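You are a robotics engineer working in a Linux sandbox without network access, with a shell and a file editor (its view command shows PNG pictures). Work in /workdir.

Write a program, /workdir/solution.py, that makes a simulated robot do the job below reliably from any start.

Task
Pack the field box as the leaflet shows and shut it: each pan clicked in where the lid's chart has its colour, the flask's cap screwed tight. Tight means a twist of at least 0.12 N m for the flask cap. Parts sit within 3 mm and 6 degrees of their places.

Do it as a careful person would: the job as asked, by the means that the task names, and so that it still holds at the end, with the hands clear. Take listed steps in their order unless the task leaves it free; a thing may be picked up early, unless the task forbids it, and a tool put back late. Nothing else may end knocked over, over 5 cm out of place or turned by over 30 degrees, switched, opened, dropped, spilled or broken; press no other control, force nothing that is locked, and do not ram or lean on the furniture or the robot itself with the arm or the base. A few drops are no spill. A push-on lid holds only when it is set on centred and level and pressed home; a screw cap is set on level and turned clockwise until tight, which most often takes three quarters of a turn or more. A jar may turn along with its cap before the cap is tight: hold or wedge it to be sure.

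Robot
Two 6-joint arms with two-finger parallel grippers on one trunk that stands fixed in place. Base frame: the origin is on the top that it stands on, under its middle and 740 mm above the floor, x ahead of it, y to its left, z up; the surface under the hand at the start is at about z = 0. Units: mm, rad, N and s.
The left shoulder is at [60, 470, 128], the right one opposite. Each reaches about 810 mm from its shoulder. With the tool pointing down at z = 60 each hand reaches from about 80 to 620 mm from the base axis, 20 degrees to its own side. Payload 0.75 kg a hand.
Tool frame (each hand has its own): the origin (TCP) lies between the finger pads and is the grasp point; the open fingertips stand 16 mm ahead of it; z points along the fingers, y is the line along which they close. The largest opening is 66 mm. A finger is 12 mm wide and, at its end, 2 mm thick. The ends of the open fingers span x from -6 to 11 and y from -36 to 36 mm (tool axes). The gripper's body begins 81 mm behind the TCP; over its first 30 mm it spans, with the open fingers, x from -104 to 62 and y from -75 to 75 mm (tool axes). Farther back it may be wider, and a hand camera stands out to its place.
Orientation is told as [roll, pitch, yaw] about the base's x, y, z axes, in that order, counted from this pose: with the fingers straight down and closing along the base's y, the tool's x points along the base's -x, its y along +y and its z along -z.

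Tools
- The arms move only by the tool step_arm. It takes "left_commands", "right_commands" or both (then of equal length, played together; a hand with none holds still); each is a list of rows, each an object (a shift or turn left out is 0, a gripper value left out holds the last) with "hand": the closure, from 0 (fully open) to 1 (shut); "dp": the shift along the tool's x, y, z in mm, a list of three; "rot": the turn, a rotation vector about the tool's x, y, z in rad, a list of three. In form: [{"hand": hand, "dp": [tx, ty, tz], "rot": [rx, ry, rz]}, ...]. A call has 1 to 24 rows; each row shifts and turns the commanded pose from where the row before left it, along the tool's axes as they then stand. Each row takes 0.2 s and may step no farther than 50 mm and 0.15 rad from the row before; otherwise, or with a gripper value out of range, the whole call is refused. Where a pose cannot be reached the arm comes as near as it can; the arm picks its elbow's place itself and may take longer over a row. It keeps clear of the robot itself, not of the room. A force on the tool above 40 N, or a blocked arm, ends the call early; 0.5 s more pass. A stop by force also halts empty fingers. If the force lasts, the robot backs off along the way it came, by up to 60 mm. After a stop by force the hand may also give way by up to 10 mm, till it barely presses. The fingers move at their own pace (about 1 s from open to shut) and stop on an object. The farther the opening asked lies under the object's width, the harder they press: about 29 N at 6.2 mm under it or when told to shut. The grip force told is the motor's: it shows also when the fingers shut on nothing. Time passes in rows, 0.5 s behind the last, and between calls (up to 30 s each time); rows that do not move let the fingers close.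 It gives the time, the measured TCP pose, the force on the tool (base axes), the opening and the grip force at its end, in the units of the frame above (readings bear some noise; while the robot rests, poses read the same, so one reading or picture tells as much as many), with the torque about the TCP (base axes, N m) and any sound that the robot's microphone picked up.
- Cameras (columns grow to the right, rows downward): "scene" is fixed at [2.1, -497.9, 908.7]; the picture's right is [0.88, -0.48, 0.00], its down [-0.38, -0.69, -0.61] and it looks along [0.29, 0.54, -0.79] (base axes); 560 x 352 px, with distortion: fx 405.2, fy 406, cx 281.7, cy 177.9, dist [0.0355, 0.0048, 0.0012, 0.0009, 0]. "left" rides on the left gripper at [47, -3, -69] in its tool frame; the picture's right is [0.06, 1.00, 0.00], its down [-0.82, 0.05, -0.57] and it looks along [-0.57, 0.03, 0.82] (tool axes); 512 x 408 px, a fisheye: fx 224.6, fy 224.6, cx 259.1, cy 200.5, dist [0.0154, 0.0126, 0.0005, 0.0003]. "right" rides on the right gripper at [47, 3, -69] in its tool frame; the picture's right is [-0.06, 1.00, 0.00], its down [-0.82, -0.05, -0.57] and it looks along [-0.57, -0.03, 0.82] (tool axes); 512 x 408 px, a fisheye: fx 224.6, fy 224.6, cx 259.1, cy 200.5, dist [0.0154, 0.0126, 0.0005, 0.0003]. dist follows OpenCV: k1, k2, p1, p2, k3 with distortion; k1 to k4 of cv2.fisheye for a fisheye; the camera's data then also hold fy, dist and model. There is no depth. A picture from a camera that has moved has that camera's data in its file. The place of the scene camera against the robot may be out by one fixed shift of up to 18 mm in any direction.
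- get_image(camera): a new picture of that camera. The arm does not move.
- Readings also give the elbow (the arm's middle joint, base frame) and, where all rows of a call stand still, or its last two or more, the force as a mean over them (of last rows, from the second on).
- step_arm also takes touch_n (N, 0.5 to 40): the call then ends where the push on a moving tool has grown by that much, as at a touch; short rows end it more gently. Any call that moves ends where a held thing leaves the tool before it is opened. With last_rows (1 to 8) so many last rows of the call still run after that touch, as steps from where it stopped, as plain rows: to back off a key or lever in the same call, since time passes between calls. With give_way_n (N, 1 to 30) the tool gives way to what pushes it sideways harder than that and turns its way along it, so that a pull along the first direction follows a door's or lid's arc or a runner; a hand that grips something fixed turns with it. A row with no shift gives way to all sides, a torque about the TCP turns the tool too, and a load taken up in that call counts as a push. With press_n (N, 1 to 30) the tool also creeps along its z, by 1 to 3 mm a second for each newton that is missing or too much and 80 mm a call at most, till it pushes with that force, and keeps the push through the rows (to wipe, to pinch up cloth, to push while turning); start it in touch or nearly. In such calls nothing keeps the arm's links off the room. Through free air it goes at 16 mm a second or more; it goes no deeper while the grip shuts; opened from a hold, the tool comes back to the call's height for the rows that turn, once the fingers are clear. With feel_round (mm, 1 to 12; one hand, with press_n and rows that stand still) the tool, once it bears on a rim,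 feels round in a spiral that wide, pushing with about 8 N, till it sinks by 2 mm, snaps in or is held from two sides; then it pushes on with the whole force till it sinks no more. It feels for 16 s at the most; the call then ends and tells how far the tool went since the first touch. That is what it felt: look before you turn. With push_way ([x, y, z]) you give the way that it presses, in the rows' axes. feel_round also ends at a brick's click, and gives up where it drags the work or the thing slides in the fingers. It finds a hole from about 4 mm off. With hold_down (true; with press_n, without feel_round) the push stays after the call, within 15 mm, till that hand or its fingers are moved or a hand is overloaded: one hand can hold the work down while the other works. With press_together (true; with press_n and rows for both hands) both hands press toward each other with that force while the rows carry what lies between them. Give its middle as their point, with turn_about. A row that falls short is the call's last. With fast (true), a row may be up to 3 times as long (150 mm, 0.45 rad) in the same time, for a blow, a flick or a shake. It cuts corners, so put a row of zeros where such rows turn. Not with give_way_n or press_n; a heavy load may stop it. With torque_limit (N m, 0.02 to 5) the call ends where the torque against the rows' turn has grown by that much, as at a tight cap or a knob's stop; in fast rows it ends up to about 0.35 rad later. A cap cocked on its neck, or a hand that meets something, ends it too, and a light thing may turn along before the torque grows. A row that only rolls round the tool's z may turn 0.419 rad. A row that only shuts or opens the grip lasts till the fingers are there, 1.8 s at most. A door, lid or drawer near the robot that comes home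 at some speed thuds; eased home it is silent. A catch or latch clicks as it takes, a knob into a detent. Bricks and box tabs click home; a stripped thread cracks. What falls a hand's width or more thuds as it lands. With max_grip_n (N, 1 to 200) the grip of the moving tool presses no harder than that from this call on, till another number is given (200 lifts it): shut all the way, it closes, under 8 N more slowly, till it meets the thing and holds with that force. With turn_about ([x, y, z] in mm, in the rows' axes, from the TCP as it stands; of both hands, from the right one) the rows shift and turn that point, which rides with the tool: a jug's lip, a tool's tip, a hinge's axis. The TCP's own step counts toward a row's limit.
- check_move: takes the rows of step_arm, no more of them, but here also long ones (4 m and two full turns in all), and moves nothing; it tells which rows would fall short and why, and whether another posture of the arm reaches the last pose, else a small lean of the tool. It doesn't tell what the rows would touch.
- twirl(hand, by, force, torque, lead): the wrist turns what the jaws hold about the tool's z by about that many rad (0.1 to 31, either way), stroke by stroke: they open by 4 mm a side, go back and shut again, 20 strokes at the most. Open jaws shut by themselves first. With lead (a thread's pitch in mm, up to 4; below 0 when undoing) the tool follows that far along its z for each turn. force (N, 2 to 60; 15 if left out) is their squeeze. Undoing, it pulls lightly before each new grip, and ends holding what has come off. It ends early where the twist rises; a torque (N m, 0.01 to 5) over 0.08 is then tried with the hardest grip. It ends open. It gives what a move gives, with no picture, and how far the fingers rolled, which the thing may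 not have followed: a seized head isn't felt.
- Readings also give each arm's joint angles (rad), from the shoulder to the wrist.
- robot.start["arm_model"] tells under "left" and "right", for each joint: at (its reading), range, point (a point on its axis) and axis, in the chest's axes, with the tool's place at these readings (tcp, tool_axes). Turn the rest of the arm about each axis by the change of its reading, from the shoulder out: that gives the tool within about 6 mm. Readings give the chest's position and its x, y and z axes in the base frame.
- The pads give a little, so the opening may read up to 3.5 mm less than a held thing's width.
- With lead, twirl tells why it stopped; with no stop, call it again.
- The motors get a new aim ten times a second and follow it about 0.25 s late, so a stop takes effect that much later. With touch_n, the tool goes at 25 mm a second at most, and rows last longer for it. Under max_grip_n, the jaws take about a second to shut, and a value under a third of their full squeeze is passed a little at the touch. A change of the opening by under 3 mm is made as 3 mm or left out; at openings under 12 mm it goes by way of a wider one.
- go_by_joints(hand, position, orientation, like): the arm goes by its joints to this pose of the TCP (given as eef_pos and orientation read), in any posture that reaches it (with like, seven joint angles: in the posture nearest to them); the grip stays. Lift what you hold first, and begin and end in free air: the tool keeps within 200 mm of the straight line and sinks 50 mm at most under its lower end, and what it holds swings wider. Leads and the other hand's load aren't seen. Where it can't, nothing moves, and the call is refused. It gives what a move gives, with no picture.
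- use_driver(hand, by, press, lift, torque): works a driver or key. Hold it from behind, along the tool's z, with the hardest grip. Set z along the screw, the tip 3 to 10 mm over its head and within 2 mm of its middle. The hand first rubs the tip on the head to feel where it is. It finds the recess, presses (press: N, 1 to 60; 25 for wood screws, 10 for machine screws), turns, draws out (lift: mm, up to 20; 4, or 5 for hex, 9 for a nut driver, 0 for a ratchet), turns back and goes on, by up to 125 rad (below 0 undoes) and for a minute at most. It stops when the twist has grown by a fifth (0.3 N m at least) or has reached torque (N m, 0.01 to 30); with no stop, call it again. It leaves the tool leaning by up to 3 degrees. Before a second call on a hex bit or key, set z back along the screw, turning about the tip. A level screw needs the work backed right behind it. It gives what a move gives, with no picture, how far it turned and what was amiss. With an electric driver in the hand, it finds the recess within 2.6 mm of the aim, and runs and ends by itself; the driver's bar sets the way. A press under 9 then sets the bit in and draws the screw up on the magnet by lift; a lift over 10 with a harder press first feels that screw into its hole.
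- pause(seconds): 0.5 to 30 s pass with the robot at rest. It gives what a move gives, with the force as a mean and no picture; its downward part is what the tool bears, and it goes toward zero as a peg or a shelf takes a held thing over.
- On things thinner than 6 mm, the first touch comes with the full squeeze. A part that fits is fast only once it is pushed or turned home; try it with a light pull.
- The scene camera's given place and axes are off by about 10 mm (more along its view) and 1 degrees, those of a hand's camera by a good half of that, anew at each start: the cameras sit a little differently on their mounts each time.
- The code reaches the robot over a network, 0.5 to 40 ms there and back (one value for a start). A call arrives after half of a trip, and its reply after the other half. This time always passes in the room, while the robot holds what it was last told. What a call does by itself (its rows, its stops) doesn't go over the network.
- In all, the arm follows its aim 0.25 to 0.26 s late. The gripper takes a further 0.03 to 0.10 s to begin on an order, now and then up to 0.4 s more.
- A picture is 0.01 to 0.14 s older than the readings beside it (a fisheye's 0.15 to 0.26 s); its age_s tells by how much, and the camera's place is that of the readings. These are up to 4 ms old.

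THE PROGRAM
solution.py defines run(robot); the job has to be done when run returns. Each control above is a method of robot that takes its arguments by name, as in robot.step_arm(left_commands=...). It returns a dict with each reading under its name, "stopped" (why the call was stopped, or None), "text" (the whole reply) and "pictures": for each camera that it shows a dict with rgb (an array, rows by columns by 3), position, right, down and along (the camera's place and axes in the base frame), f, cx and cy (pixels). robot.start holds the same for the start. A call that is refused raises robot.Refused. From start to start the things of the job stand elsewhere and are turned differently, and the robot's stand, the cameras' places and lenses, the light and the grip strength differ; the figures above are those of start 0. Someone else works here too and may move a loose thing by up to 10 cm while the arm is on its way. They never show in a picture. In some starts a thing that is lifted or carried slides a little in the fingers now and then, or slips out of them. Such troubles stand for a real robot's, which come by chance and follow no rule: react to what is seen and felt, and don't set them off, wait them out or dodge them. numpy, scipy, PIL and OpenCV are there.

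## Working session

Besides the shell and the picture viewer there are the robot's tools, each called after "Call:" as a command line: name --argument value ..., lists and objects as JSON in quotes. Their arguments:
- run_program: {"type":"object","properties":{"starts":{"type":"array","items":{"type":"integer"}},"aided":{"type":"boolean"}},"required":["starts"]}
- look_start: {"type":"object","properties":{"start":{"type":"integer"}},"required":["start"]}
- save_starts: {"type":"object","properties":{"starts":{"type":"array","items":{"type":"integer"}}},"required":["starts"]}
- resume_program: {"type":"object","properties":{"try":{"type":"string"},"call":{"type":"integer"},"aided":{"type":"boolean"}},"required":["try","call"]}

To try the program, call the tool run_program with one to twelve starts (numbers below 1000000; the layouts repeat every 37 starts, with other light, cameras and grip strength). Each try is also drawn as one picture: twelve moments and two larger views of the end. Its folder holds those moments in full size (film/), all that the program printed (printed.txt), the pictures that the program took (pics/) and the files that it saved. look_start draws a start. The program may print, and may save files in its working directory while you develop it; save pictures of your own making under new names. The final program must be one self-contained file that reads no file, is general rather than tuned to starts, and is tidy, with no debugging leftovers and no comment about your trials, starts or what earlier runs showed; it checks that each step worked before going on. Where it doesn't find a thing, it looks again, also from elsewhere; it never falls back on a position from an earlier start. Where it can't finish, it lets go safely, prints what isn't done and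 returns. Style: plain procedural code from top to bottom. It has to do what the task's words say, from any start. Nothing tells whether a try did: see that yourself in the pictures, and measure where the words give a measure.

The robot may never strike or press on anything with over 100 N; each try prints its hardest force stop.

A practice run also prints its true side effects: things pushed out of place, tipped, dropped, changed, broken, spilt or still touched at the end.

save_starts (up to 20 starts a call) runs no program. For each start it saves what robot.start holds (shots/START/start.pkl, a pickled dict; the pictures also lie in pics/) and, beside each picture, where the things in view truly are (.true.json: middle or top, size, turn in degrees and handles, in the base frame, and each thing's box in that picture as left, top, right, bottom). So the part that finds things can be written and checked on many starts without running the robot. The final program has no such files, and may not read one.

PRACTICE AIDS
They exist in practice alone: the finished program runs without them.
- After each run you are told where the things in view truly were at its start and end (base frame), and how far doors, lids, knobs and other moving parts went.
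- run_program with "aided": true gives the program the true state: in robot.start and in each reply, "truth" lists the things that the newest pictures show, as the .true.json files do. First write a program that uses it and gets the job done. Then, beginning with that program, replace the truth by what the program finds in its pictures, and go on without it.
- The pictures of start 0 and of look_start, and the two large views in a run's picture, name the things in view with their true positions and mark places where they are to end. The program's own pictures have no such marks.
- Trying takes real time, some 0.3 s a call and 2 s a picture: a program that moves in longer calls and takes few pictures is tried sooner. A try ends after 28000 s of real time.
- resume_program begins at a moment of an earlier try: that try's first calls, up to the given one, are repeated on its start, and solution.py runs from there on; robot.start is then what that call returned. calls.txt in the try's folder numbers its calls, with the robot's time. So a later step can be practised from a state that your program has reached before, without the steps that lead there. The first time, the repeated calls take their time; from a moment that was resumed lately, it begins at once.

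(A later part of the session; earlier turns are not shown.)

```bash
cd /workdir; cat src/d_motion.py src/e_survey.py
```

```text
# ------------------------------------------------------------------ moving

# About how far each soft joint trails its command, and how far it yields to a torque of 1 N m.
PLAY = np.array([3.5, 11, 8, 3, 3, 1.5]) * 1e-3
YIELD = np.array([13, 2.1, 2.4, 25, 15, 25]) * 1e-3
MOST_SAG = 0.07


def opening_of(hand):
    return W["reply"][hand + "_width"]


def force_on(hand):
    return np.array(W["reply"].get(hand + "_mean force") or W["reply"][hand + "_wrist_force"])


def step(hand, rows, **options):
    """Plays rows on one hand, notes the sounds, and returns why the call stopped early, if it did."""
    try:
        W["reply"] = W["robot"].step_arm(**{hand + "_commands": rows}, **options)
    except W["robot"].Refused as refusal:
        raise Trouble("a move of the %s arm was refused: %s" % (hand, refusal))
    lines = W["reply"]["text"].splitlines()
    heard = [line for line in lines if line.startswith("heard")]
    W["sounds"] += heard
    stopped = W["reply"]["stopped"] or next((line for line in lines if "short by" in line), None)
    if heard or stopped: note("step", heard, stopped)  #dev
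    if stopped:
        W[hand]["aim"] = forward(SHOULDER[hand], read_joints(hand, W["reply"]) + W[hand]["sag"])
    return stopped


def check_hold(hand):
    held = W[hand]["held"]
    if held and ("left the tool" in (W["reply"]["stopped"] or "") or opening_of(hand) < W[hand]["across"] / 2):
        W[hand]["held"] = None
        W["fallen"].add(held[0])
        mark_missing(held[0], tips(hand)[:3, 3])
        raise Trouble("the %s slipped out of the fingers" % held[0])


def aimed_joints(hand):
    return backward(SHOULDER[hand], W[hand]["aim"]) + offsets(hand)


def command(hand, angles, stride=45, rest=1, **options):
    """Aims the joints at a list of angles in turn. Returns why the arm stopped early, if it did."""
    moves, aim = [], W[hand]["aim"]
    for q in angles:
        here, aim = aim, forward(SHOULDER[hand], q - offsets(hand))
        move = to_vector(TIP @ inv(here) @ aim @ inv(TIP))
        count = int(max(norm(move[:3]) / stride, norm(move[3:]) / 0.145)) + 1
        moves += [np.r_[turned(move[3:] * i / count).T @ move[:3], move[3:]] / count for i in range(count)]
    moves += [np.zeros(6)] * rest
    for batch in (moves[k:k + 24] for k in range(0, len(moves), 24)):
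        stopped = step(hand, [{"dp": move[:3].tolist(), "rot": move[3:].tolist()} for move in batch], **options)
        if not stopped:
            W[hand]["aim"] = functools.reduce(np.matmul, map(from_vector, batch), W[hand]["aim"] @ inv(TIP)) @ TIP
        check_hold(hand)
        if stopped:
            return stopped
    return None


def move_through(hand, angles, learn=(0.4, 0.25), **options):
    """Takes the joints through a list of angles, with the lead that their sag and their play need.

    Both are learnt anew, by these shares, from where the joints come to rest.
    """
    sag, play, start = W[hand]["sag"], W[hand]["play"], joints(hand)
    ways = np.clip(wrap(np.diff([start, *angles], axis=0)) / 0.001, -1, 1)
    for k in range(1, len(ways)):
        ways[k] = np.where(ways[k] == 0, ways[k - 1], ways[k])
    stopped = command(hand, np.array(angles) + sag + ways * play, **options)
    if learn and not stopped:
        lack, went = wrap(angles[-1] - joints(hand)), wrap(joints(hand) - start)
        lack = np.where((abs(went) > 0.002) | (abs(lack) > 0.002), lack, 0)
        W[hand]["sag"] = np.clip(sag + learn[0] * lack, -MOST_SAG, MOST_SAG)
        W[hand]["play"] = np.clip(play + learn[1] * lack * ways[-1], 0.6 * PLAY, 1.7 * PLAY)
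    return stopped


def move_to(hand, goal, **options):
    """Takes the fingertips straight to a pose nearby."""
    here = tips(hand)
    shift, turn = goal[:3, 3] - here[:3, 3], turn_of(goal[:3, :3] @ here[:3, :3].T)
    shares = np.linspace(0, 1, int(max(norm(shift) / 25, norm(turn) / 0.14)) + 2)[1:]
    return move_through(hand, [joints_for(hand, pose(turned(s * turn) @ here[:3, :3], here[:3, 3] + s * shift))
                               for s in shares], **options)


def miss_of(T, goal, point):
    return np.r_[apply(T, point) - apply(goal, point), turn_of(T[:3, :3] @ goal[:3, :3].T)]


def slopes_at(hand, point):
    """How a point of the hand shifts, and the hand turns, with each joint."""
    q = joints(hand)
    return np.stack([miss_of(pose_at(hand, q + d), tips(hand), point) / 1e-5 for d in np.eye(6) * 1e-5], 1)


def nudge(hand, goal, point=(0, 0, 0), **options):
    """A small step that brings a point of the hand to its place at the goal pose.

    It is made with the joints that have least play, as long as the hand hardly tilts by that.
    """
    scales = np.array([0.2, 0.2, 0.8, 0.015, 0.015, 0.008])
    miss, slopes = miss_of(tips(hand), goal, point) / scales, slopes_at(hand, point) / scales[:, None]
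    for used in ([3, 4, 5], [0, 3, 4, 5], [1, 3, 4, 5], [0, 1, 3, 4, 5]):
        change = np.zeros(6)
        change[used] = np.linalg.lstsq(slopes[:, used], -miss, rcond=None)[0]
        if abs(miss + slopes @ change).max() < 0.8 and abs(change).max() < 0.03:
            return move_through(hand, [joints(hand) + change], **options)
    return move_to(hand, goal, **options)


def settle(hand, goal, tolerance, point=(0, 0, 0), tries=6, headroom=1.0):
    """Nudges the hand until the point is within a sideways tolerance of its goal, or a little above it."""
    for attempt in range(tries + 1):
        miss = miss_of(tips(hand), goal, point)
        note("  settle", miss * [1, 1, 1, 57.3, 57.3, 57.3], W[hand]["sag"][:3] * 1e3, W[hand]["play"][:3] * 1e3)  #dev
        if norm(miss[:2]) < tolerance and abs(miss[2] - headroom) < max(1, tolerance) + headroom and norm(miss[3:]) < 0.012 + 0.01 * tolerance:
            return True
        if attempt == tries or nudge(hand, goal, point):
            return False


def bear(hand, force, point, stance):
    """Moves the aim so that a point of the hand, which rests on something, pushes down that much more.

    The joints that would twist the hand are steered back to the angles of `stance`.
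    """
    torques = -slopes_at(hand, point)[2] * force / 1000
    drift = (joints(hand) - stance) * [1, 0, 0, 1, 0, 1]
    return command(hand, [aimed_joints(hand) + YIELD * torques - 0.8 * drift], stride=4, rest=2)


def lower(hand, goal, point=(0, 0, 0), limit=5.0):
    """Goes down to a pose until the hand is there or rests on something. Returns how far above it ends."""
    learnt, idle = {key: W[hand][key] for key in ("sag", "play")}, force_on(hand)[2]
    for _ in range(12):
        height = miss_of(tips(hand), goal, point)[2]
        if height < 0.3 or force_on(hand)[2] - idle > limit:
            break
        stopped = nudge(hand, raised(goal, max(-0.7, height - 5)), point, rest=2)
        note("  lower", miss_of(tips(hand), goal, point) * DEG, force_on(hand))  #dev
        if stopped:
            break
    W[hand].update(learnt)
    return miss_of(tips(hand), goal, point)[2]


def relax(hand):
    """Takes the push off the hand where it stands."""
    command(hand, [joints(hand) + W[hand]["sag"]])


def carried_points(hand):
    points, held = hand_points(opening_of(hand)), W[hand]["held"]
    if held:
        points = np.vstack([points, apply(held[1], part_points(held[0]))])
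    return points


def back_off(hand, rise, solids):
    """Goes straight up, and then to where there is room."""
    above, points = raised(tips(hand), rise), carried_points(hand)
    gate = way_out(hand, above, points, solids, clearances(hand, [joints(hand)], points, solids)[0] - 1)[1]
    move_to(hand, above, rest=int(gate is None), learn=0)
    if gate is not None:
        move_to(hand, gate)


def path_to(hand, goal):
    return find_path(hand, joints(hand), joints_for(hand, goal), carried_points(hand), obstacles())


def travel(hand, goal, short=0):
    """Takes the fingertips to a pose through free air, or stops so far short of it."""
    path = path_to(hand, goal)
    if path is None:
        raise Trouble("there is no free way for the %s arm" % hand)
    while path and norm((pose_at(hand, path[-1]) - goal)[:3, 3]) < short:
        path.pop()
    if path:
        stopped = move_through(hand, path, learn=(0.8, 0))
        if stopped or norm((tips(hand) - pose_at(hand, path[-1]))[:3, 3]) > 25:
            W[hand]["sag"] = np.zeros(6)
            W[hand]["aim"] = read_pose(hand, W["reply"])
            raise Trouble("the %s arm did not get where it should: %s" % (hand, stopped))


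def set_fingers(hand, opening, **options):
    step(hand, [{"hand": float(np.clip(1 - opening / OPEN_WIDTH, 0, 1))}], **options)


# ------------------------------------------------------------ looking round

SIDE = {"left": 1, "right": -1}
HIGH = 210.0


def down_at(x, y, z, yaw=0.0):
    return pose(rot_z(yaw) @ DOWN, (x, y, z))


def park(hand):
    """Takes a hand out of the other's way."""
    if SIDE[hand] * tips(hand)[1, 3] < 350 or tips(hand)[2, 3] < 150:
        travel(hand, down_at(260, SIDE[hand] * 420, HIGH))


def nearest_hand(place):
    return min(HANDS, key=lambda hand: norm(place - SHOULDER[hand][:2]))


def call_on(hand):
    park(HANDS[1 - HANDS.index(hand)])


def look_from(hand, x, y, z=HIGH, turn=0.0):
    """A picture from above a point, or from as near to there as the arm can get, with the wrist turned."""
    call_on(hand)
    points, solids = carried_points(hand), obstacles()
    for share, more in itertools.product((0, 0.15, 0.3, 0.5), (0, 0.5, -0.5, 1, -1)):
        toward = np.array([x + share * (260 - x), y + share * (SIDE[hand] * 100 - y)]) - SHOULDER[hand][:2]
        place = SHOULDER[hand][:2] + unit(toward) * np.clip(norm(toward), 230, np.sqrt(585 ** 2 - (z + 88) ** 2))
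        T = down_at(*place, z, np.arctan2(toward[1], toward[0]) + turn + more)
        if within_reach(hand, T) and clearances(hand, [joints_for(hand, T)], points, solids)[0] > 0:
            break
    travel(hand, T)
    return look(hand)


def spot_parts(view, names, seen):
    """Adds the parts that a picture shows better than those before it to `seen`."""
    plan = map_of(view, camera_in(view)[:3, 3], 220, 16)
    for name in names:
        if seen.get(name, (0,))[0] < 0.9:
            seen[name] = max(seen.get(name, (0.6, None)), find_part(view, plan, name), key=first)


def search_for(name):
    """Looks for a part from above: first where it was last known to be, then all over the table."""
    hint, seen = W["hints"].get(name), {}
    places = [np.array([x, y]) for y in (330, -330, 150, -130, 20, 480, -480) for x in (190, 370)]
    if hint is not None:
        places = [hint] + sorted(places, key=lambda place: norm(place - hint))
    for place, turn in itertools.product(places, (0.9, -0.9)):
        spot_parts(look_from(nearest_hand(place), *place, HIGH, turn), [name], seen)
        if seen[name][0] > 0.75:
            break
    note("search", name, seen[name][0], None if seen[name][1] is None else to_vector(seen[name][1]) * DEG, truth(name))  #dev
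    if seen[name][1] is None:
        W["wrong"].pop(name, None)
        raise Trouble("the %s was not found" % name)
    W["loose"][name] = seen[name][1]


def read_chart(views):
    """The pan for each socket as the lid's chart has it, or None while a patch has not been seen.

    Each picture comes with the lid's pose in its camera's frame.
    """
    scores = np.zeros((len(CHART), len(PANS)))
    for view, lid in views:
        for k, middle in enumerate(CHART):
            patch = grid(-9, 9, -12, 12, spacing=3) + middle
            paper = grid(21, 23, -12, 12, spacing=3) * [np.copysign(1, -middle[0]), 1, 1] + middle
            colours = [sample(balanced(view), project(view["lens"], apply(lid, points)))
                       [in_sight(view, np.eye(4), apply(lid, points))] for points in (patch, paper)]
            if len(colours[0]) > 30 and len(colours[1]) > 8:
                rgb = np.median(colours[0], 0) / np.median(colours[1], 0)
                scores[k] = np.maximum(scores[k], [likeness(rgb, 1, PARTS[name]["colour"]) for name in PANS])
    sockets, pans = linear_sum_assignment(-scores)
    note("chart", scores[sockets, pans], pans)  #dev
    return [PANS[k] for k in pans] if scores[sockets, pans].min() > 0.3 else None


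def locate_box(hand):
    """Searches for the box from above, all round the table's middle. Returns the picture and its pose."""
    places = [(250, 30), (180, 90), (320, 100), (200, -40)]
    for x, y in [W["state"][18:20]] * (W["lid"] is not None) + places:
        view = look_from(hand, x, y)
        lid, W["lid"] = W["lid"], LID_OPEN
        box = find_box(view, (x, y), np.radians(np.arange(0, 360, 2.5)))
        if box is not None:
            return view, box
        W["lid"] = lid
    raise Trouble("the box was not found")


def view_box(hand, u, v, turn=0.0):
    """Looks at the box from above a point of it. Returns the picture and the box's pose in it."""
    view = look_from(hand, *apply(box_pose(), [u, v, 0])[:2], 185, turn)
    box = find_box(view)
    return locate_box(hand) if box is None else (view, box)


def survey():
    """Finds the box, the trays and the parts. Reads the order of the pans from the lid's chart."""
    robot, views = W["robot"], {}
    for hand in HANDS:
        views[hand] = [look_from(hand, x, SIDE[hand] * 310, turn=SIDE[hand] * turn) for x, turn in ((200, 0.85), (360, 0.5))]
        find_mount(hand, [view_of(hand, robot.start["pictures"][hand], robot.start)] + views[hand])
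    locate_box("left")
    pictures = []
    for u, v, turn in ((-70, -40, 0.9), (70, -40, -0.9), (0, -70, 0), (-50, -70, -1.4), (50, -70, 1.4),
                       (0, -20, 1.4), (0, -20, -1.4), (0, -40, 2.5), (0, -40, -2.5)):
        view, box = view_box("left", u, v, turn)
        pictures.append((view, inv(camera_in(view)) @ box @ inv(box_pose()) @ lid_pose(W["lid"])))
        W["chart"] = read_chart(pictures)
        if W["chart"] and len(pictures) > 1:
            break
    else:
        raise Trouble("the lid's chart could not be read")
    W["seats"].update(zip(W["chart"], PAN_SOCKETS))
    for u in (70, -70):
        view_box("right", u, -30)
    W["trays"] = [T for score, T in (max(map(search_tray, views[hand]), key=first) for hand in HANDS) if score > 0.1]
    seen = {}
    for view in views["left"] + views["right"]:
        spot_parts(view, PARTS, seen)
    W["loose"] = {name: T for name, (_, T) in seen.items() if T is not None}
    note("survey", W["state"], {k: (round(float(q), 2), None if T is None else T[:3, 3]) for k, (q, T) in seen.items()})  #dev
    for name in PARTS:
        if name not in W["loose"]:
            with contextlib.suppress(Trouble):
                search_for(name)
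    W["rests"] = W["loose"].get("brush")
    return True
```

```bash
cd /workdir; cat src/f_handle.py
```

```text
# ------------------------------------------------------- taking and putting

def look_for(view, name):
    """Looks for a part in a picture from close above it, and notes its pose. Returns whether it is seen."""
    T, part = place_of(name), PARTS[name]
    for reach, least in ((35, 0.6), (130, 0.75)):
        plan = map_of(view, T[:3, 3], reach + part["size"][0] / 2, T[2, 3] + part["level"])
        quality, found = find_part(view, plan, name, [(*T[:2, 3], yaw_of(T))])
        note("seen", name, quality, None if found is None else (found[:3, 3] - T[:3, 3], tilt_of(found) * 57.3), truth(name))  #dev
        if quality > least:
            W["loose"][name] = same_way_round(name, found, T)
            return True
    return False


def close_in(hand, name, G):
    """Measures a part's pose anew from the hand that is to take it, once more if a finger hides it."""
    T, view = place_of(name), look(hand)
    if look_for(view, name):
        return
    if in_sight(view, camera_in(view), apply(T, part_points(name))).mean() < 0.7:
        move_to(hand, raised(T @ G, rise_of(name) + 3))
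        if look_for(look(hand), name):
            return
    W["wrong"].setdefault(name, []).append(T[:2, 3])
    mark_missing(name, T[:3, 3])
    raise Trouble("the %s is not where it was" % name)


def grasp(hand, name, grip):
    """Takes a part and lifts it clear. Returns False if it has to be planned for anew."""
    start, span, across = grip["start"], grip["span"], grip["across"]
    call_on(hand)
    set_fingers(hand, span + 12, max_grip_n=PARTS[name]["squeeze"])
    travel(hand, way_in(hand, name, place_of(name), start, span + 9, round_part(name))[1])
    close_in(hand, name, start)
    T = place_of(name)
    gate = way_in(hand, name, T, start, span + 9, round_part(name))[1]
    above = raised(T @ start, rise_of(name))
    if (gate is None or min(norm((P - tips(hand))[:3, 3]) for P in (gate, above)) > 45
            or norm(miss_of(tips(hand), above, (0, 0, 0))[3:]) > 0.5):
        return False
    settle(hand, above, 1.5)
    settle(hand, T @ start, 1.5, tries=2, headroom=0)
    if norm((tips(hand) - T @ start)[:3, 3]) > 4.5:
        raise Trouble("the fingers did not get round the %s" % name)
    set_fingers(hand, 0)
    note("closed", opening_of(hand), W["reply"][hand + "_gripper_force"])  #dev
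    if not across - (12 if name == "sponge" else 5) < opening_of(hand) < (across + span) / 2 + 3:
        set_fingers(hand, span + 12)
        mark_missing(name, T[:3, 3])
        raise Trouble("the fingers did not close on the %s as they should" % name)
    H = inv(grip["G"])
    H[2, 3] = (inv(tips(hand)) @ T @ start @ H)[2, 3]
    W[hand].update(held=(name, H), anchor=None, across=max(across, opening_of(hand)))
    del W["loose"][name]
    back_off(hand, rise_of(name), round_part(name))
    return True


def see_held(hand, view):
    """Measures how the held part sits in the fingers, where it may have slid.

    Each fit starts from the first one in this hold, or from the first since it slid far.
    """
    name, H = W[hand]["held"]
    anchor = H if W[hand]["anchor"] is None else W[hand]["anchor"]
    pitch = 0.005 if name in ("brush", "tube") else 0.03
    T, share = fit_part(view, name, tips_in(view) @ anchor, [3, 0.8, 1.5, 0.02, pitch, 0.03], (4, 2, 1), True, 0.1)
    if share < 0.6:
        for shift in ((0, 0, 0), (-7, 0, 0), (7, 0, 0), (0, 0, 6)):
            other = fit_part(view, name, tips_in(view) @ shifted(H, shift), [6, 0.8, 5, 0.02, 0.25, 0.04], (6, 3, 1.5), True)
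            if other[1] > share + 0.1:
                (T, share), W[hand]["anchor"] = other, None
    note("held", share, to_vector(inv(H) @ inv(tips_in(view)) @ T) * DEG)  #dev
    if share < 0.35:
        raise Trouble("the %s cannot be made out in the fingers" % name)
    W[hand]["held"] = (name, inv(tips_in(view)) @ T)
    if W[hand]["anchor"] is None:
        W[hand]["anchor"] = W[hand]["held"][1]


def let_go(hand):
    """Opens the fingers a little. Returns the pose of the part that they held."""
    H = W[hand]["held"][1]
    W[hand]["held"] = None
    set_fingers(hand, W[hand]["across"] + 5)
    return tips(hand) @ H


def go_to_spot(hand, spots):
    """Carries the held part to over the first of the spots that the hand gets to with ease, and returns that."""
    name, H = W[hand]["held"]
    solids = round_part(name)
    ways, again = itertools.tee((*way_in(hand, name, spot, inv(H), W[hand]["across"] + 9, solids), spot) for spot in spots)
    for most in (1, np.inf):
        for cost, gate, spot in ways if most == 1 else sorted(again, key=first):
            if cost < most and path_to(hand, gate) is not None:
                travel(hand, gate)
                return spot
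    raise Trouble("there is no room to lay the %s down" % name)


def lay_down(hand, spots):
    """Lays the held part down on one of the spots."""
    name, spot = W[hand]["held"][0], go_to_spot(hand, spots)
    with contextlib.suppress(Trouble):
        see_held(hand, look(hand))
    H = W[hand]["held"][1]
    settle(hand, raised(spot @ inv(H), 7), 3, H[:3, 3], 1)
    lower(hand, raised(spot @ inv(H), -2), H[:3, 3])
    relax(hand)
    T = let_go(hand)
    W["loose"][name] = flat(*T[:2, 3], yaw_of(T), spot[2, 3])
    W["wrong"].pop(name, None)
    back_off(hand, rise_of(name), round_part(name))


def box_shift(before):
    """How far any corner of the box has moved since it had this x, y and yaw."""
    change = W["state"][18:] - before
    return norm(change[:2]) + 150 * abs(wrap(change[2]))


def box_stayed(hand):
    """Looks whether the box is still where it was, if it is in sight, and finds it again if it is not."""
    view, before = look(hand), W["state"][18:]
    if count_of(box_features(view)) >= 45 and find_box(view) is None:
        locate_box(hand)
    return box_shift(before) < 10


def sight(hand):
    """Looks at the held part and the box. Returns the box's pose as this arm sees it, or None."""
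    view = look(hand)
    see_held(hand, view)
    return find_box(view)


def seat_for(hand):
    """The seat for the held part, and the pose to come down to it from."""
    (name, H), across = W[hand]["held"], W[hand]["across"]
    cost, seat = best_seat(hand, name, inv(H), across, tips(hand), round_part(name))
    if cost == np.inf:
        raise Trouble("the %s cannot be put in as it is held" % name)
    return seat, way_in(hand, name, box_pose() @ seat, inv(H), across + 5, round_part(name))[1]


def bring(hand):
    """Carries the held part to just over its seat, with an eye on the box. Returns the seat."""
    for _ in range(4):
        travel(hand, seat_for(hand)[1], 125)
        if not box_stayed(hand):
            continue
        seat, gate = seat_for(hand)
        travel(hand, gate)
        before = W["state"][18:]
        box = sight(hand)
        if box is None:
            locate_box(hand)
        elif box_shift(before) < 10:
            name, H = W[hand]["held"]
            move_to(hand, raised(box @ seat @ inv(H), rise_of(name)))
            settle(hand, raised(box @ seat @ inv(H), PARTS[name]["entry"] + 4), 1.2, H[:3, 3], 3)
            return seat
    raise Trouble("the box was not where it was expected")


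def aim_at(hand, seat):
    """From a new picture, the pose that puts the held part on a seat, and the part's foot in the hand."""
    before = W["state"][18:]
    box = sight(hand)
    if box is None or box_shift(before) > 15:
        raise Trouble("the box was lost from sight")
    name, H = W[hand]["held"]
    note("hover", to_vector(inv(box @ seat) @ tips(hand) @ H) * DEG, (inv(H))[:3, 3], truth(name))  #dev
    return box @ seat @ inv(H), H[:3, 3]


def snapped(since):
    """Whether something has snapped in since so many sounds were heard, and has not popped out again."""
    sounds = [sound for sound in W["sounds"][since:] if any(word in sound for word in ("snap", "click", "pop"))]
    return bool(sounds) and sounds[-1].rfind("pop") < max(sounds[-1].rfind("snap"), sounds[-1].rfind("click"))


def press_home(hand, point, most):
    """Pushes down harder and harder, until something snaps in or gives way. Returns whether it snapped."""
    since, start, stance = len(W["sounds"]), tips(hand), joints(hand)
    for _ in range(10):
        lack = most - force_on(hand)[2]
        if lack < 1 or miss_of(tips(hand), start, point)[2] < -3.5:
            break
        stopped = bear(hand, np.clip(lack, 4, 10), point, stance)
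        note("  press", miss_of(tips(hand), start, point) * DEG, force_on(hand))  #dev
        if stopped or snapped(since):
            break
    relax(hand)
    return snapped(since)


def set_down(hand, seat):
    """Lowers the held part into its seat; a pan is pressed as hard as the grip holds it."""
    name, since = W[hand]["held"][0], len(W["sounds"])
    entry = PARTS[name]["entry"]
    for shift in ((0, 0), (0, 0), (0.8, 0.6), (-0.8, -0.6), (0.8, -0.6), (-0.8, 0.6), (0, 0)):
        goal, point = aim_at(hand, seat @ flat(*shift, 0))
        height = max(1, CLEAR_OF_RIBS - seat[2, 3] - inv(W[hand]["held"][1])[2, 3])
        settle(hand, raised(goal, entry + 2), 0.7, point)
        lower(hand, raised(goal, height), point)
        if name not in PANS:
            relax(hand)
        elif snapped(since) or press_home(hand, point, 27):
            return
        for tolerance in (1.2, 1.5, 2.2) if name in ("tube", "brush") else (1.6 if name in PANS else 2.2,):
            goal, point = aim_at(hand, seat)
            miss = miss_of(tips(hand), goal, point)
            if miss[2] - height > max(1.5, entry / 2 - 1):
                break
            if norm(miss[:2]) < tolerance and abs(miss[5]) < (0.02 * tolerance if name == "tube" else 0.07):
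                return
            if name in ("tube", "brush") and tolerance < 2:
                settle(hand, raised(goal, height + 0.5), 0.6, point, 3, 0)
        move_to(hand, raised(tips(hand), entry + 4 - miss[2]), learn=0)
    raise Trouble("the %s does not go into its place" % name)


def push_pan(hand, name, T):
    """Presses a pan that stands in its socket at T home with the shut fingertips."""
    top = pose(tips(hand)[:3, :3], apply(T, [0, 0, PARTS[name]["size"][2]])) @ pose(t=(-PAD_MIDDLE, 0, 0))
    move_to(hand, raised(top, 6), learn=0)
    set_fingers(hand, 0)
    settle(hand, raised(top, 4), 1.5, tries=2)
    lower(hand, raised(top, -4))
    press_home(hand, (PAD_MIDDLE, 0, 0), 38)


def sits(name, view, box, tolerance):
    """Whether a picture shows a packed part in its place, or None if it does not show that clearly."""
    seat = same_way_round(name, W["seats"][name], W["boxed"][name])
    T, share = fit_part(view, name, box @ seat, [2, 2, 1, 0.02, 0.02, 0.1], (4, 2, 1))
    miss = to_vector(inv(box @ seat) @ T)
    note("after", name, share, miss * DEG, truth(name))  #dev
    if share < (0.7 if name == "insert" else 0.4) or norm(miss[:2]) > tolerance or abs(miss[5]) > 0.03 * tolerance:
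        return False if share > 0.8 else None
    W["boxed"][name] = seat @ flat(*miss[:2], miss[5])
    return True


def check_seat(name, view, box, tolerance):
    """Whether a part is in its place, by this picture or a second one. If it is not, it counts as loose again."""
    seated = sits(name, view, box, tolerance)
    if seated is None:
        hand = nearest_hand(place_of(name)[:2, 3])
        set_fingers(hand, OPEN_WIDTH)
        seated = sits(name, *view_box(hand, *W["boxed"][name][:2, 3] * [1, 0.5] - [0, 25]), 3.0)
    if not seated:
        W["loose"][name] = box_pose() @ W["boxed"].pop(name)
        W["fallen"].add(name)
    return bool(seated)


def put_in(hand):
    """Sets the held part into its seat, lets go and backs off. Returns whether it sits there."""
    name, since = W[hand]["held"][0], len(W["sounds"])
    seat = bring(hand)
    set_down(hand, seat)
    T = let_go(hand)
    W["loose"][name] = box_pose() @ seat
    W["wrong"].pop(name, None)
    if name in PANS and not snapped(since):
        push_pan(hand, name, T)
    back_off(hand, max(6, T[2, 3] + PARTS[name]["hold"] + rise_of(name) - tips(hand)[2, 3]), round_part(name))
    set_fingers(hand, W[hand]["across"] + 12)
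    if name in PANS and not snapped(since):
        raise Trouble("the %s did not click in" % name)
    del W["loose"][name]
    W["boxed"][name] = seat
    view = look(hand)
    box = find_box(view)
    if box is None:
        view, box = view_box(hand, seat[0, 3], min(seat[1, 3], -20))
    if name in PANS: T, share = fit_part(view, name, box @ seat, [2, 2, 1, 0.02, 0.02, 0.1], (4, 2, 1)); note("after", name, share, to_vector(inv(box @ seat) @ T) * DEG, truth(name))  #dev
    return name in PANS or check_seat(name, view, box, 2.5)
```

```bash
cd /workdir; cat src/g_close.py src/h_job.py devlog.py
```

```text
# ---------------------------------------------------- the cap and the lid

TWIST, TURN_STEP, ROUND_CAP = 0.18, np.radians(10), 53


def cap_grip(yaw, lean):
    """The pose of the fingertips in the cap's frame."""
    height = PARTS["cap"]["hold"] + 4 * abs(np.sin(lean))
    return pose(rot_z(yaw) @ DOWN @ rot_y(lean), (0, 0, height)) @ pose(t=(-PAD_MIDDLE, 0, 0))


def plan_strokes():
    """The hand, its lean and its yaws for the longest clockwise stroke on the cap that is clear of the lid."""
    def free(yaw):
        P = cap @ cap_grip(yaw, lean)
        return (within_reach(hand, raised(P, 15))
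                and clearances(hand, [joints_for(hand, P)], hand_points(ROUND_CAP), solids)[0] > 2)

    cap, solids, best = place_of("cap"), round_part("cap"), (np.inf,)
    for lean, hand in itertools.product(np.radians([0, 10, -10, 20, -20, 30, -30]), HANDS):
        for is_free, yaws in itertools.groupby(np.arange(3 * PI, 0, -TURN_STEP), free):
            yaws = list(yaws)
            yaws = yaws[max(0, len(yaws) - 16) // 2:][:16]
            cost = 60 / len(yaws) + (lean / 0.25) ** 2
            if is_free and len(yaws) > 3 and cost < best[0]:
                cost += np.mean([way_in(hand, "cap", cap, cap_grip(yaw, lean), ROUND_CAP, solids)[0]
                                 for yaw in (yaws[0], yaws[len(yaws) // 2])])
                best = min(best, (cost, hand, lean, yaws), key=first)
    note("strokes", best[:3], np.degrees(best[3]) if best[0] < np.inf else None)  #dev
    if best[0] == np.inf:
        raise Trouble("no arm can turn the cap")
    return best[1:]


def see_cap(hand):
    """The cap's pose on the flask as this arm sees it, turned as it is noted."""
    view, before = look(hand), W["state"][18:]
    box = find_box(view)
    if box is None or box_shift(before) > 15:
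        raise Trouble("the box was lost from sight")
    cap = box @ W["boxed"]["cap"]
    T, share = fit_part(view, "cap", cap, [1.5, 1.5, 0.7, 0.01, 0.01, 0.001], (3, 2, 1))
    note("cap", share, to_vector(inv(cap) @ T) * DEG, W["state"][18:], truth("flask"))  #dev
    if share < 0.4:
        raise Trouble("the cap cannot be made out on the flask")
    W["boxed"]["cap"] = shifted(W["boxed"]["cap"], (inv(box) @ T - W["boxed"]["cap"])[:3, 3] * [1, 1, 0])
    return box @ W["boxed"]["cap"]


def turn_cap(hand, lean, yaws, twists):
    """One clockwise stroke with a light push. Notes the twists felt, and returns whether the cap is tight."""
    grip = cap_grip(yaws[0], lean)
    cap, yaw = tips(hand) @ inv(grip), yaws[0]
    cap = flat(*cap[:2, 3], yaw_of(cap), cap[2, 3])
    while yaw > yaws[-1] + 0.01:
        idle = np.clip(np.median(twists[:12]), 0, 0.15) if len(twists) > 5 else 0.05
        turn = TURN_STEP if not twists or twists[-1] < idle + 0.07 else TURN_STEP / 2
        yaw -= turn
        sunk = PITCH * (yaws[0] - yaw) / (2 * PI)
        goal = raised(cap, -0.6 - sunk) @ cap_grip(yaw, lean)
        above = miss_of(tips(hand), goal, (4, 0, 0))[2] > 1.5 and force_on(hand)[2] < 5
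        if move_to(hand, goal, learn=(0.4 * above, 0), rest=2):
            raise Trouble("the hand was stopped while it turned the cap")
        twists.append(W["reply"][hand + "_torque"][2])
        W["boxed"]["cap"][2, 3] = max(FLOOR + CAP_DOWN, W["boxed"]["cap"][2, 3] - PITCH * turn / (2 * PI))
        note("  turn", len(twists), np.degrees(yaw), twists[-1], force_on(hand), miss_of(tips(hand), cap @ cap_grip(yaw, lean), (4, 0, 0)) * DEG)  #dev
        if len(twists) > 1 and twists[-1] > idle + TWIST and twists[-2] > idle + TWIST / 3:
            return True
    return False


def screw_cap():
    """Screws the cap down, stroke by stroke, until the twist shows that it is tight."""
    hand, lean, yaws = plan_strokes()
    grip, twists = cap_grip(yaws[0], lean), []
    call_on(hand)
    set_fingers(hand, ROUND_CAP, max_grip_n=200)
    gate = way_in(hand, "cap", place_of("cap"), grip, ROUND_CAP, round_part("cap"))[1]
    travel(hand, gate)
    settle(hand, raised(see_cap(hand) @ grip, rise_of("cap")), 1.5)
    while len(twists) < 130:
        cap = see_cap(hand)
        settle(hand, cap @ grip, 1.0, inv(grip)[:3, 3], 3, 0)
        set_fingers(hand, 0)
        note("closed", opening_of(hand))  #dev
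        if abs(opening_of(hand) - 35) > 3:
            raise Trouble("the fingers did not close on the cap as they should")
        tight = turn_cap(hand, lean, yaws, twists)
        relax(hand)
        set_fingers(hand, ROUND_CAP)
        if tight:
            W["boxed"]["cap"][2, 3] = FLOOR + CAP_DOWN
            back_off(hand, rise_of("cap"), round_part("cap"))
            see_cap(hand)  #dev
            return True
        back = np.linspace(yaws[-1], yaws[0], len(yaws) * (3 if lean else 1))[1:]
        move_through(hand, [joints_for(hand, cap @ cap_grip(yaw, lean)) for yaw in back])
    raise Trouble("the cap does not get tight")


def on_lid(angle, u, yaw, lean, gap=2.0):
    """The pose of the shut fingertips on the outside of the lid, near its front edge."""
    point = apply(lid_pose(angle), [u, -130, LID_DEPTH + gap])
    return pose(rot_z(W["state"][20] + yaw) @ DOWN @ rot_y(lean), point) @ pose(t=(-4, 0, 0))


def plan_push():
    """The hand and its place and turn on the lid with which it can follow the lid all the way round."""
    solids, best = obstacles(["lid", "table"]), (np.inf,)
    angles = np.radians([128, 108, 85, 60, 30, 0])
    for lean, u, hand, yaw in itertools.product(np.radians([0, 15, -15, 30, -30]), (0, 35, -35, 70, -70, 105, -105),
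                                                HANDS, np.arange(8) * PI / 4):
        cost = (u / 50) ** 2 + (lean / 0.3) ** 2 + abs(np.sin(yaw))
        if cost < best[0]:
            poses = [on_lid(angle, u, yaw, lean) for angle in angles]
            if all(within_reach(hand, P) for P in poses + [raised(poses[0], 50)]):
                path = [joints_for(hand, P) for P in poses]
                room = min(*clearances(hand, path, hand_points(0), solids),
                           *clearances(hand, path[:1], hand_points(0), lid_solids()) + 8)
                cost += max(0, 25 - room) ** 2 / 60 + (max(0, stretch(hand, poses[0]) - 560) / 22) ** 2
                if room > 5 and abs(np.diff(path, axis=0)).max() < 1:
                    best = min(best, (cost, hand, (u, yaw, lean)), key=first)
    note("push", best)  #dev
    if best[0] == np.inf:
        raise Trouble("no arm can get behind the lid")
    return best[1:]


def push_lid():
    """Pushes the lid over from behind and follows it down. Returns the hand and its pose on the shut lid."""
    view_box(plan_push()[0], 0, -20)
    hand, touch = plan_push()
    call_on(hand)
    set_fingers(hand, 0, max_grip_n=200)
    travel(hand, raised(on_lid(np.radians(128), *touch), 50))
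    move_to(hand, on_lid(np.radians(128), *touch))
    move_through(hand, [joints_for(hand, on_lid(angle, *touch)) for angle in np.radians(np.arange(124, 7, -4))])
    return hand, on_lid(0, *touch, gap=0)


def shut_lid():
    """Shuts the lid and presses it home. Its height and its catch's click tell that it is shut."""
    since = len(W["sounds"])
    hand, top = push_lid()
    lower(hand, raised(top, -6), (4, 0, 0))
    if abs(miss_of(tips(hand), top, (4, 0, 0))[2]) < 5:
        press_home(hand, (4, 0, 0), 12 if snapped(since) else 38)
    height = miss_of(tips(hand), top, (4, 0, 0))[2]
    note("lid", height, W["sounds"][since:])  #dev
    move_to(hand, raised(tips(hand), 50), learn=0)
    if height < -5 and not snapped(since):
        raise Trouble("the lid was missed")
    W["lid"] = 0.0 if snapped(since) else np.radians(3)
    return True


# ----------------------------------------------------------------- the job

def regroup():
    """After a trouble: takes the hands out of tight places, and lays down what they hold."""
    for hand in HANDS:
        held = W[hand]["held"]
        if not held and opening_of(hand) > 5:
            set_fingers(hand, opening_of(hand) + 8 * (W["reply"][hand + "_gripper_force"] > 3))
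        if tips(hand)[2, 3] < 40:
            back_off(hand, 15, obstacles(["table", "floor"]))
        if held:
            lay_down(hand, itertools.islice(free_spots(held[0]), 400))


def attempt(what, action, tries):
    """Repeats an action until it has worked, and sorts things out after each trouble."""
    troubled = False
    for _ in range(tries):
        try:
            if troubled:
                regroup()
                troubled = False
            if action():
                return True
        except Trouble as trouble:
            print("%s: %s" % (what, trouble))
            note("TROUBLE", what, trouble)  #dev
            troubled = True
    with contextlib.suppress(Trouble):
        regroup()
    return False


def move_part(name):
    """Takes a part one step nearer to its seat. Returns whether it sits there."""
    if place_of(name) is None:
        search_for(name)
    hand, index, spot = plan_move(name)
    try:
        if not grasp(hand, name, grips_of(name)[index]):
            return False
        if spot is not None:
            lay_down(hand, itertools.chain([spot], itertools.islice(free_spots(name), 160)))
            return False
        return put_in(hand)
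    except Trouble:
        W["failed"][name, hand, index] = W["failed"].get((name, hand, index), 0) + 1.5
        raise


def begin(robot):
    W.clear()
    W.update(robot=robot, reply=robot.start, state=np.zeros(21),
             spread=np.diag(np.r_[ARM_SPREAD, ARM_SPREAD, 1, 1, 1] ** 2), lid=None, trays=[], rests=None,
             seats={name: part["seat"] for name, part in PARTS.items()},
             boxed={}, loose={}, hints={}, wrong={}, fallen=set(), failed={}, sounds=[])
    for hand in HANDS:
        W[hand] = {"aim": read_pose(hand, robot.start), "sag": np.zeros(6), "play": PLAY, "held": None, "across": 0}


def pack(name):
    """Puts a part into its place, unless it is there. Returns whether it is."""
    return name in W["boxed"] or attempt(name, lambda: move_part(name), 10)


def look_over():
    """Checks that the parts which merely lie in their places are still there."""
    hand = nearest_hand(apply(box_pose(), [60, 0, 0])[:2])
    set_fingers(hand, OPEN_WIDTH)
    view, box = view_box(hand, 40, -30)
    for name in [name for name in W["boxed"] if name not in PANS + ["cap"]]:
        check_seat(name, view, box, 3.0)
    return True


def pack_box():
    """The leaflet's steps. Returns those that are not done."""
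    undone = []
    names = W["chart"] + ["flask", "cap", "sponge", "tube", "brush", "eraser", "insert"]
    for name in names:
        note("=====", name)  #dev
        if name != "cap":
            pack(name)
        elif "flask" in W["boxed"]:
            W["seats"]["cap"] = raised(W["boxed"]["flask"], CAP_ON)
            if not (pack(name) and attempt(name, screw_cap, 3)):
                undone.append("screwing the cap tight")
    note("=====", "lid")  #dev
    packed = list(W["boxed"])
    attempt("box", look_over, 2)
    undone += ["packing the " + name for name in names if not (name in packed and pack(name))]
    if undone or not attempt("lid", shut_lid, 3) or W["lid"] > 0:
        undone.append("shutting the lid")
    return undone


def run(robot):
    begin(robot)
    undone = pack_box() if attempt("looking round", survey, 3) else ["the whole job"]
    for hand in HANDS:
        with contextlib.suppress(Trouble):
            park(hand)
    print("Not done: " + ", ".join(undone) if undone else "The box is packed and shut.")


import pickle, time
LOG = open('log.txt', 'w')
np.set_printoptions(precision=2, suppress=True, linewidth=220)
def note(*a):
    print('%6.1f' % W['reply']['time'], *[('%.2f' % x if isinstance(x, float) else x) for x in a], file=LOG, flush=True)
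def dump(name):
    pickle.dump({k: v for k, v in W.items() if k != 'robot'}, open(name + '.pkl', 'wb'))
_look = look
def look(hand):
    r = W["robot"].get_image(camera=hand); p = r["pictures"][hand]
    v = view_of(hand, p, W["reply"]); n = W['n'] = W.get('n', -1) + 1
    v['truth'] = W['truth'] = r.get('truth')
    keep = {k: x for k, x in W.items() if k not in ('robot', 'reply', 'views')}
    pickle.dump({'pic': p, 'r': {k: x for k, x in W['reply'].items() if k != 'pictures'}, 'truth': r.get('truth'), 'hand': hand, 'W': keep}, open('V_%d.pkl' % n, 'wb'))
    note('look', n, hand, tips(hand)[:3, 3])
    return v
def truth(name):
    for t in W.get('truth') or []:
        if name in t['name']:
            b = [x for x in W['truth'] if x['name'] == 'field box']
            c = apply(inv(flat(*b[0]['centre'][:2], np.radians(b[0]['yaw']))), t['centre']) if b else None
            return t['centre'], t['yaw'], t['tilt'], t['foot_top_z'], c
DEG = [1, 1, 1, 57.3, 57.3, 57.3]
_command = command
MOT = open('motion.pkl', 'wb')
def command(hand, angles, **o):
    import sys
    f = sys._getframe(1); who = []
    while f and len(who) < 5: who.append(f.f_code.co_name); f = f.f_back
    rec = dict(hand=hand, q0=read_joints(hand, W['reply']), a0=backward(SHOULDER[hand], W[hand]['aim']), aims=np.array(angles) - offsets(hand), t0=W['reply']['time'], sag=W[hand]['sag'], play=W[hand]['play'], who=who, o=o, held=W[hand]['held'] and W[hand]['held'][0])
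    try:
        return _command(hand, angles, **o)
    finally:
        rec.update(q1=read_joints(hand, W['reply']), t1=W['reply']['time'], force=force_on(hand), torque=W['reply'][hand + '_torque'], stopped=W['reply']['stopped'])
        pickle.dump(rec, MOT); MOT.flush()
```

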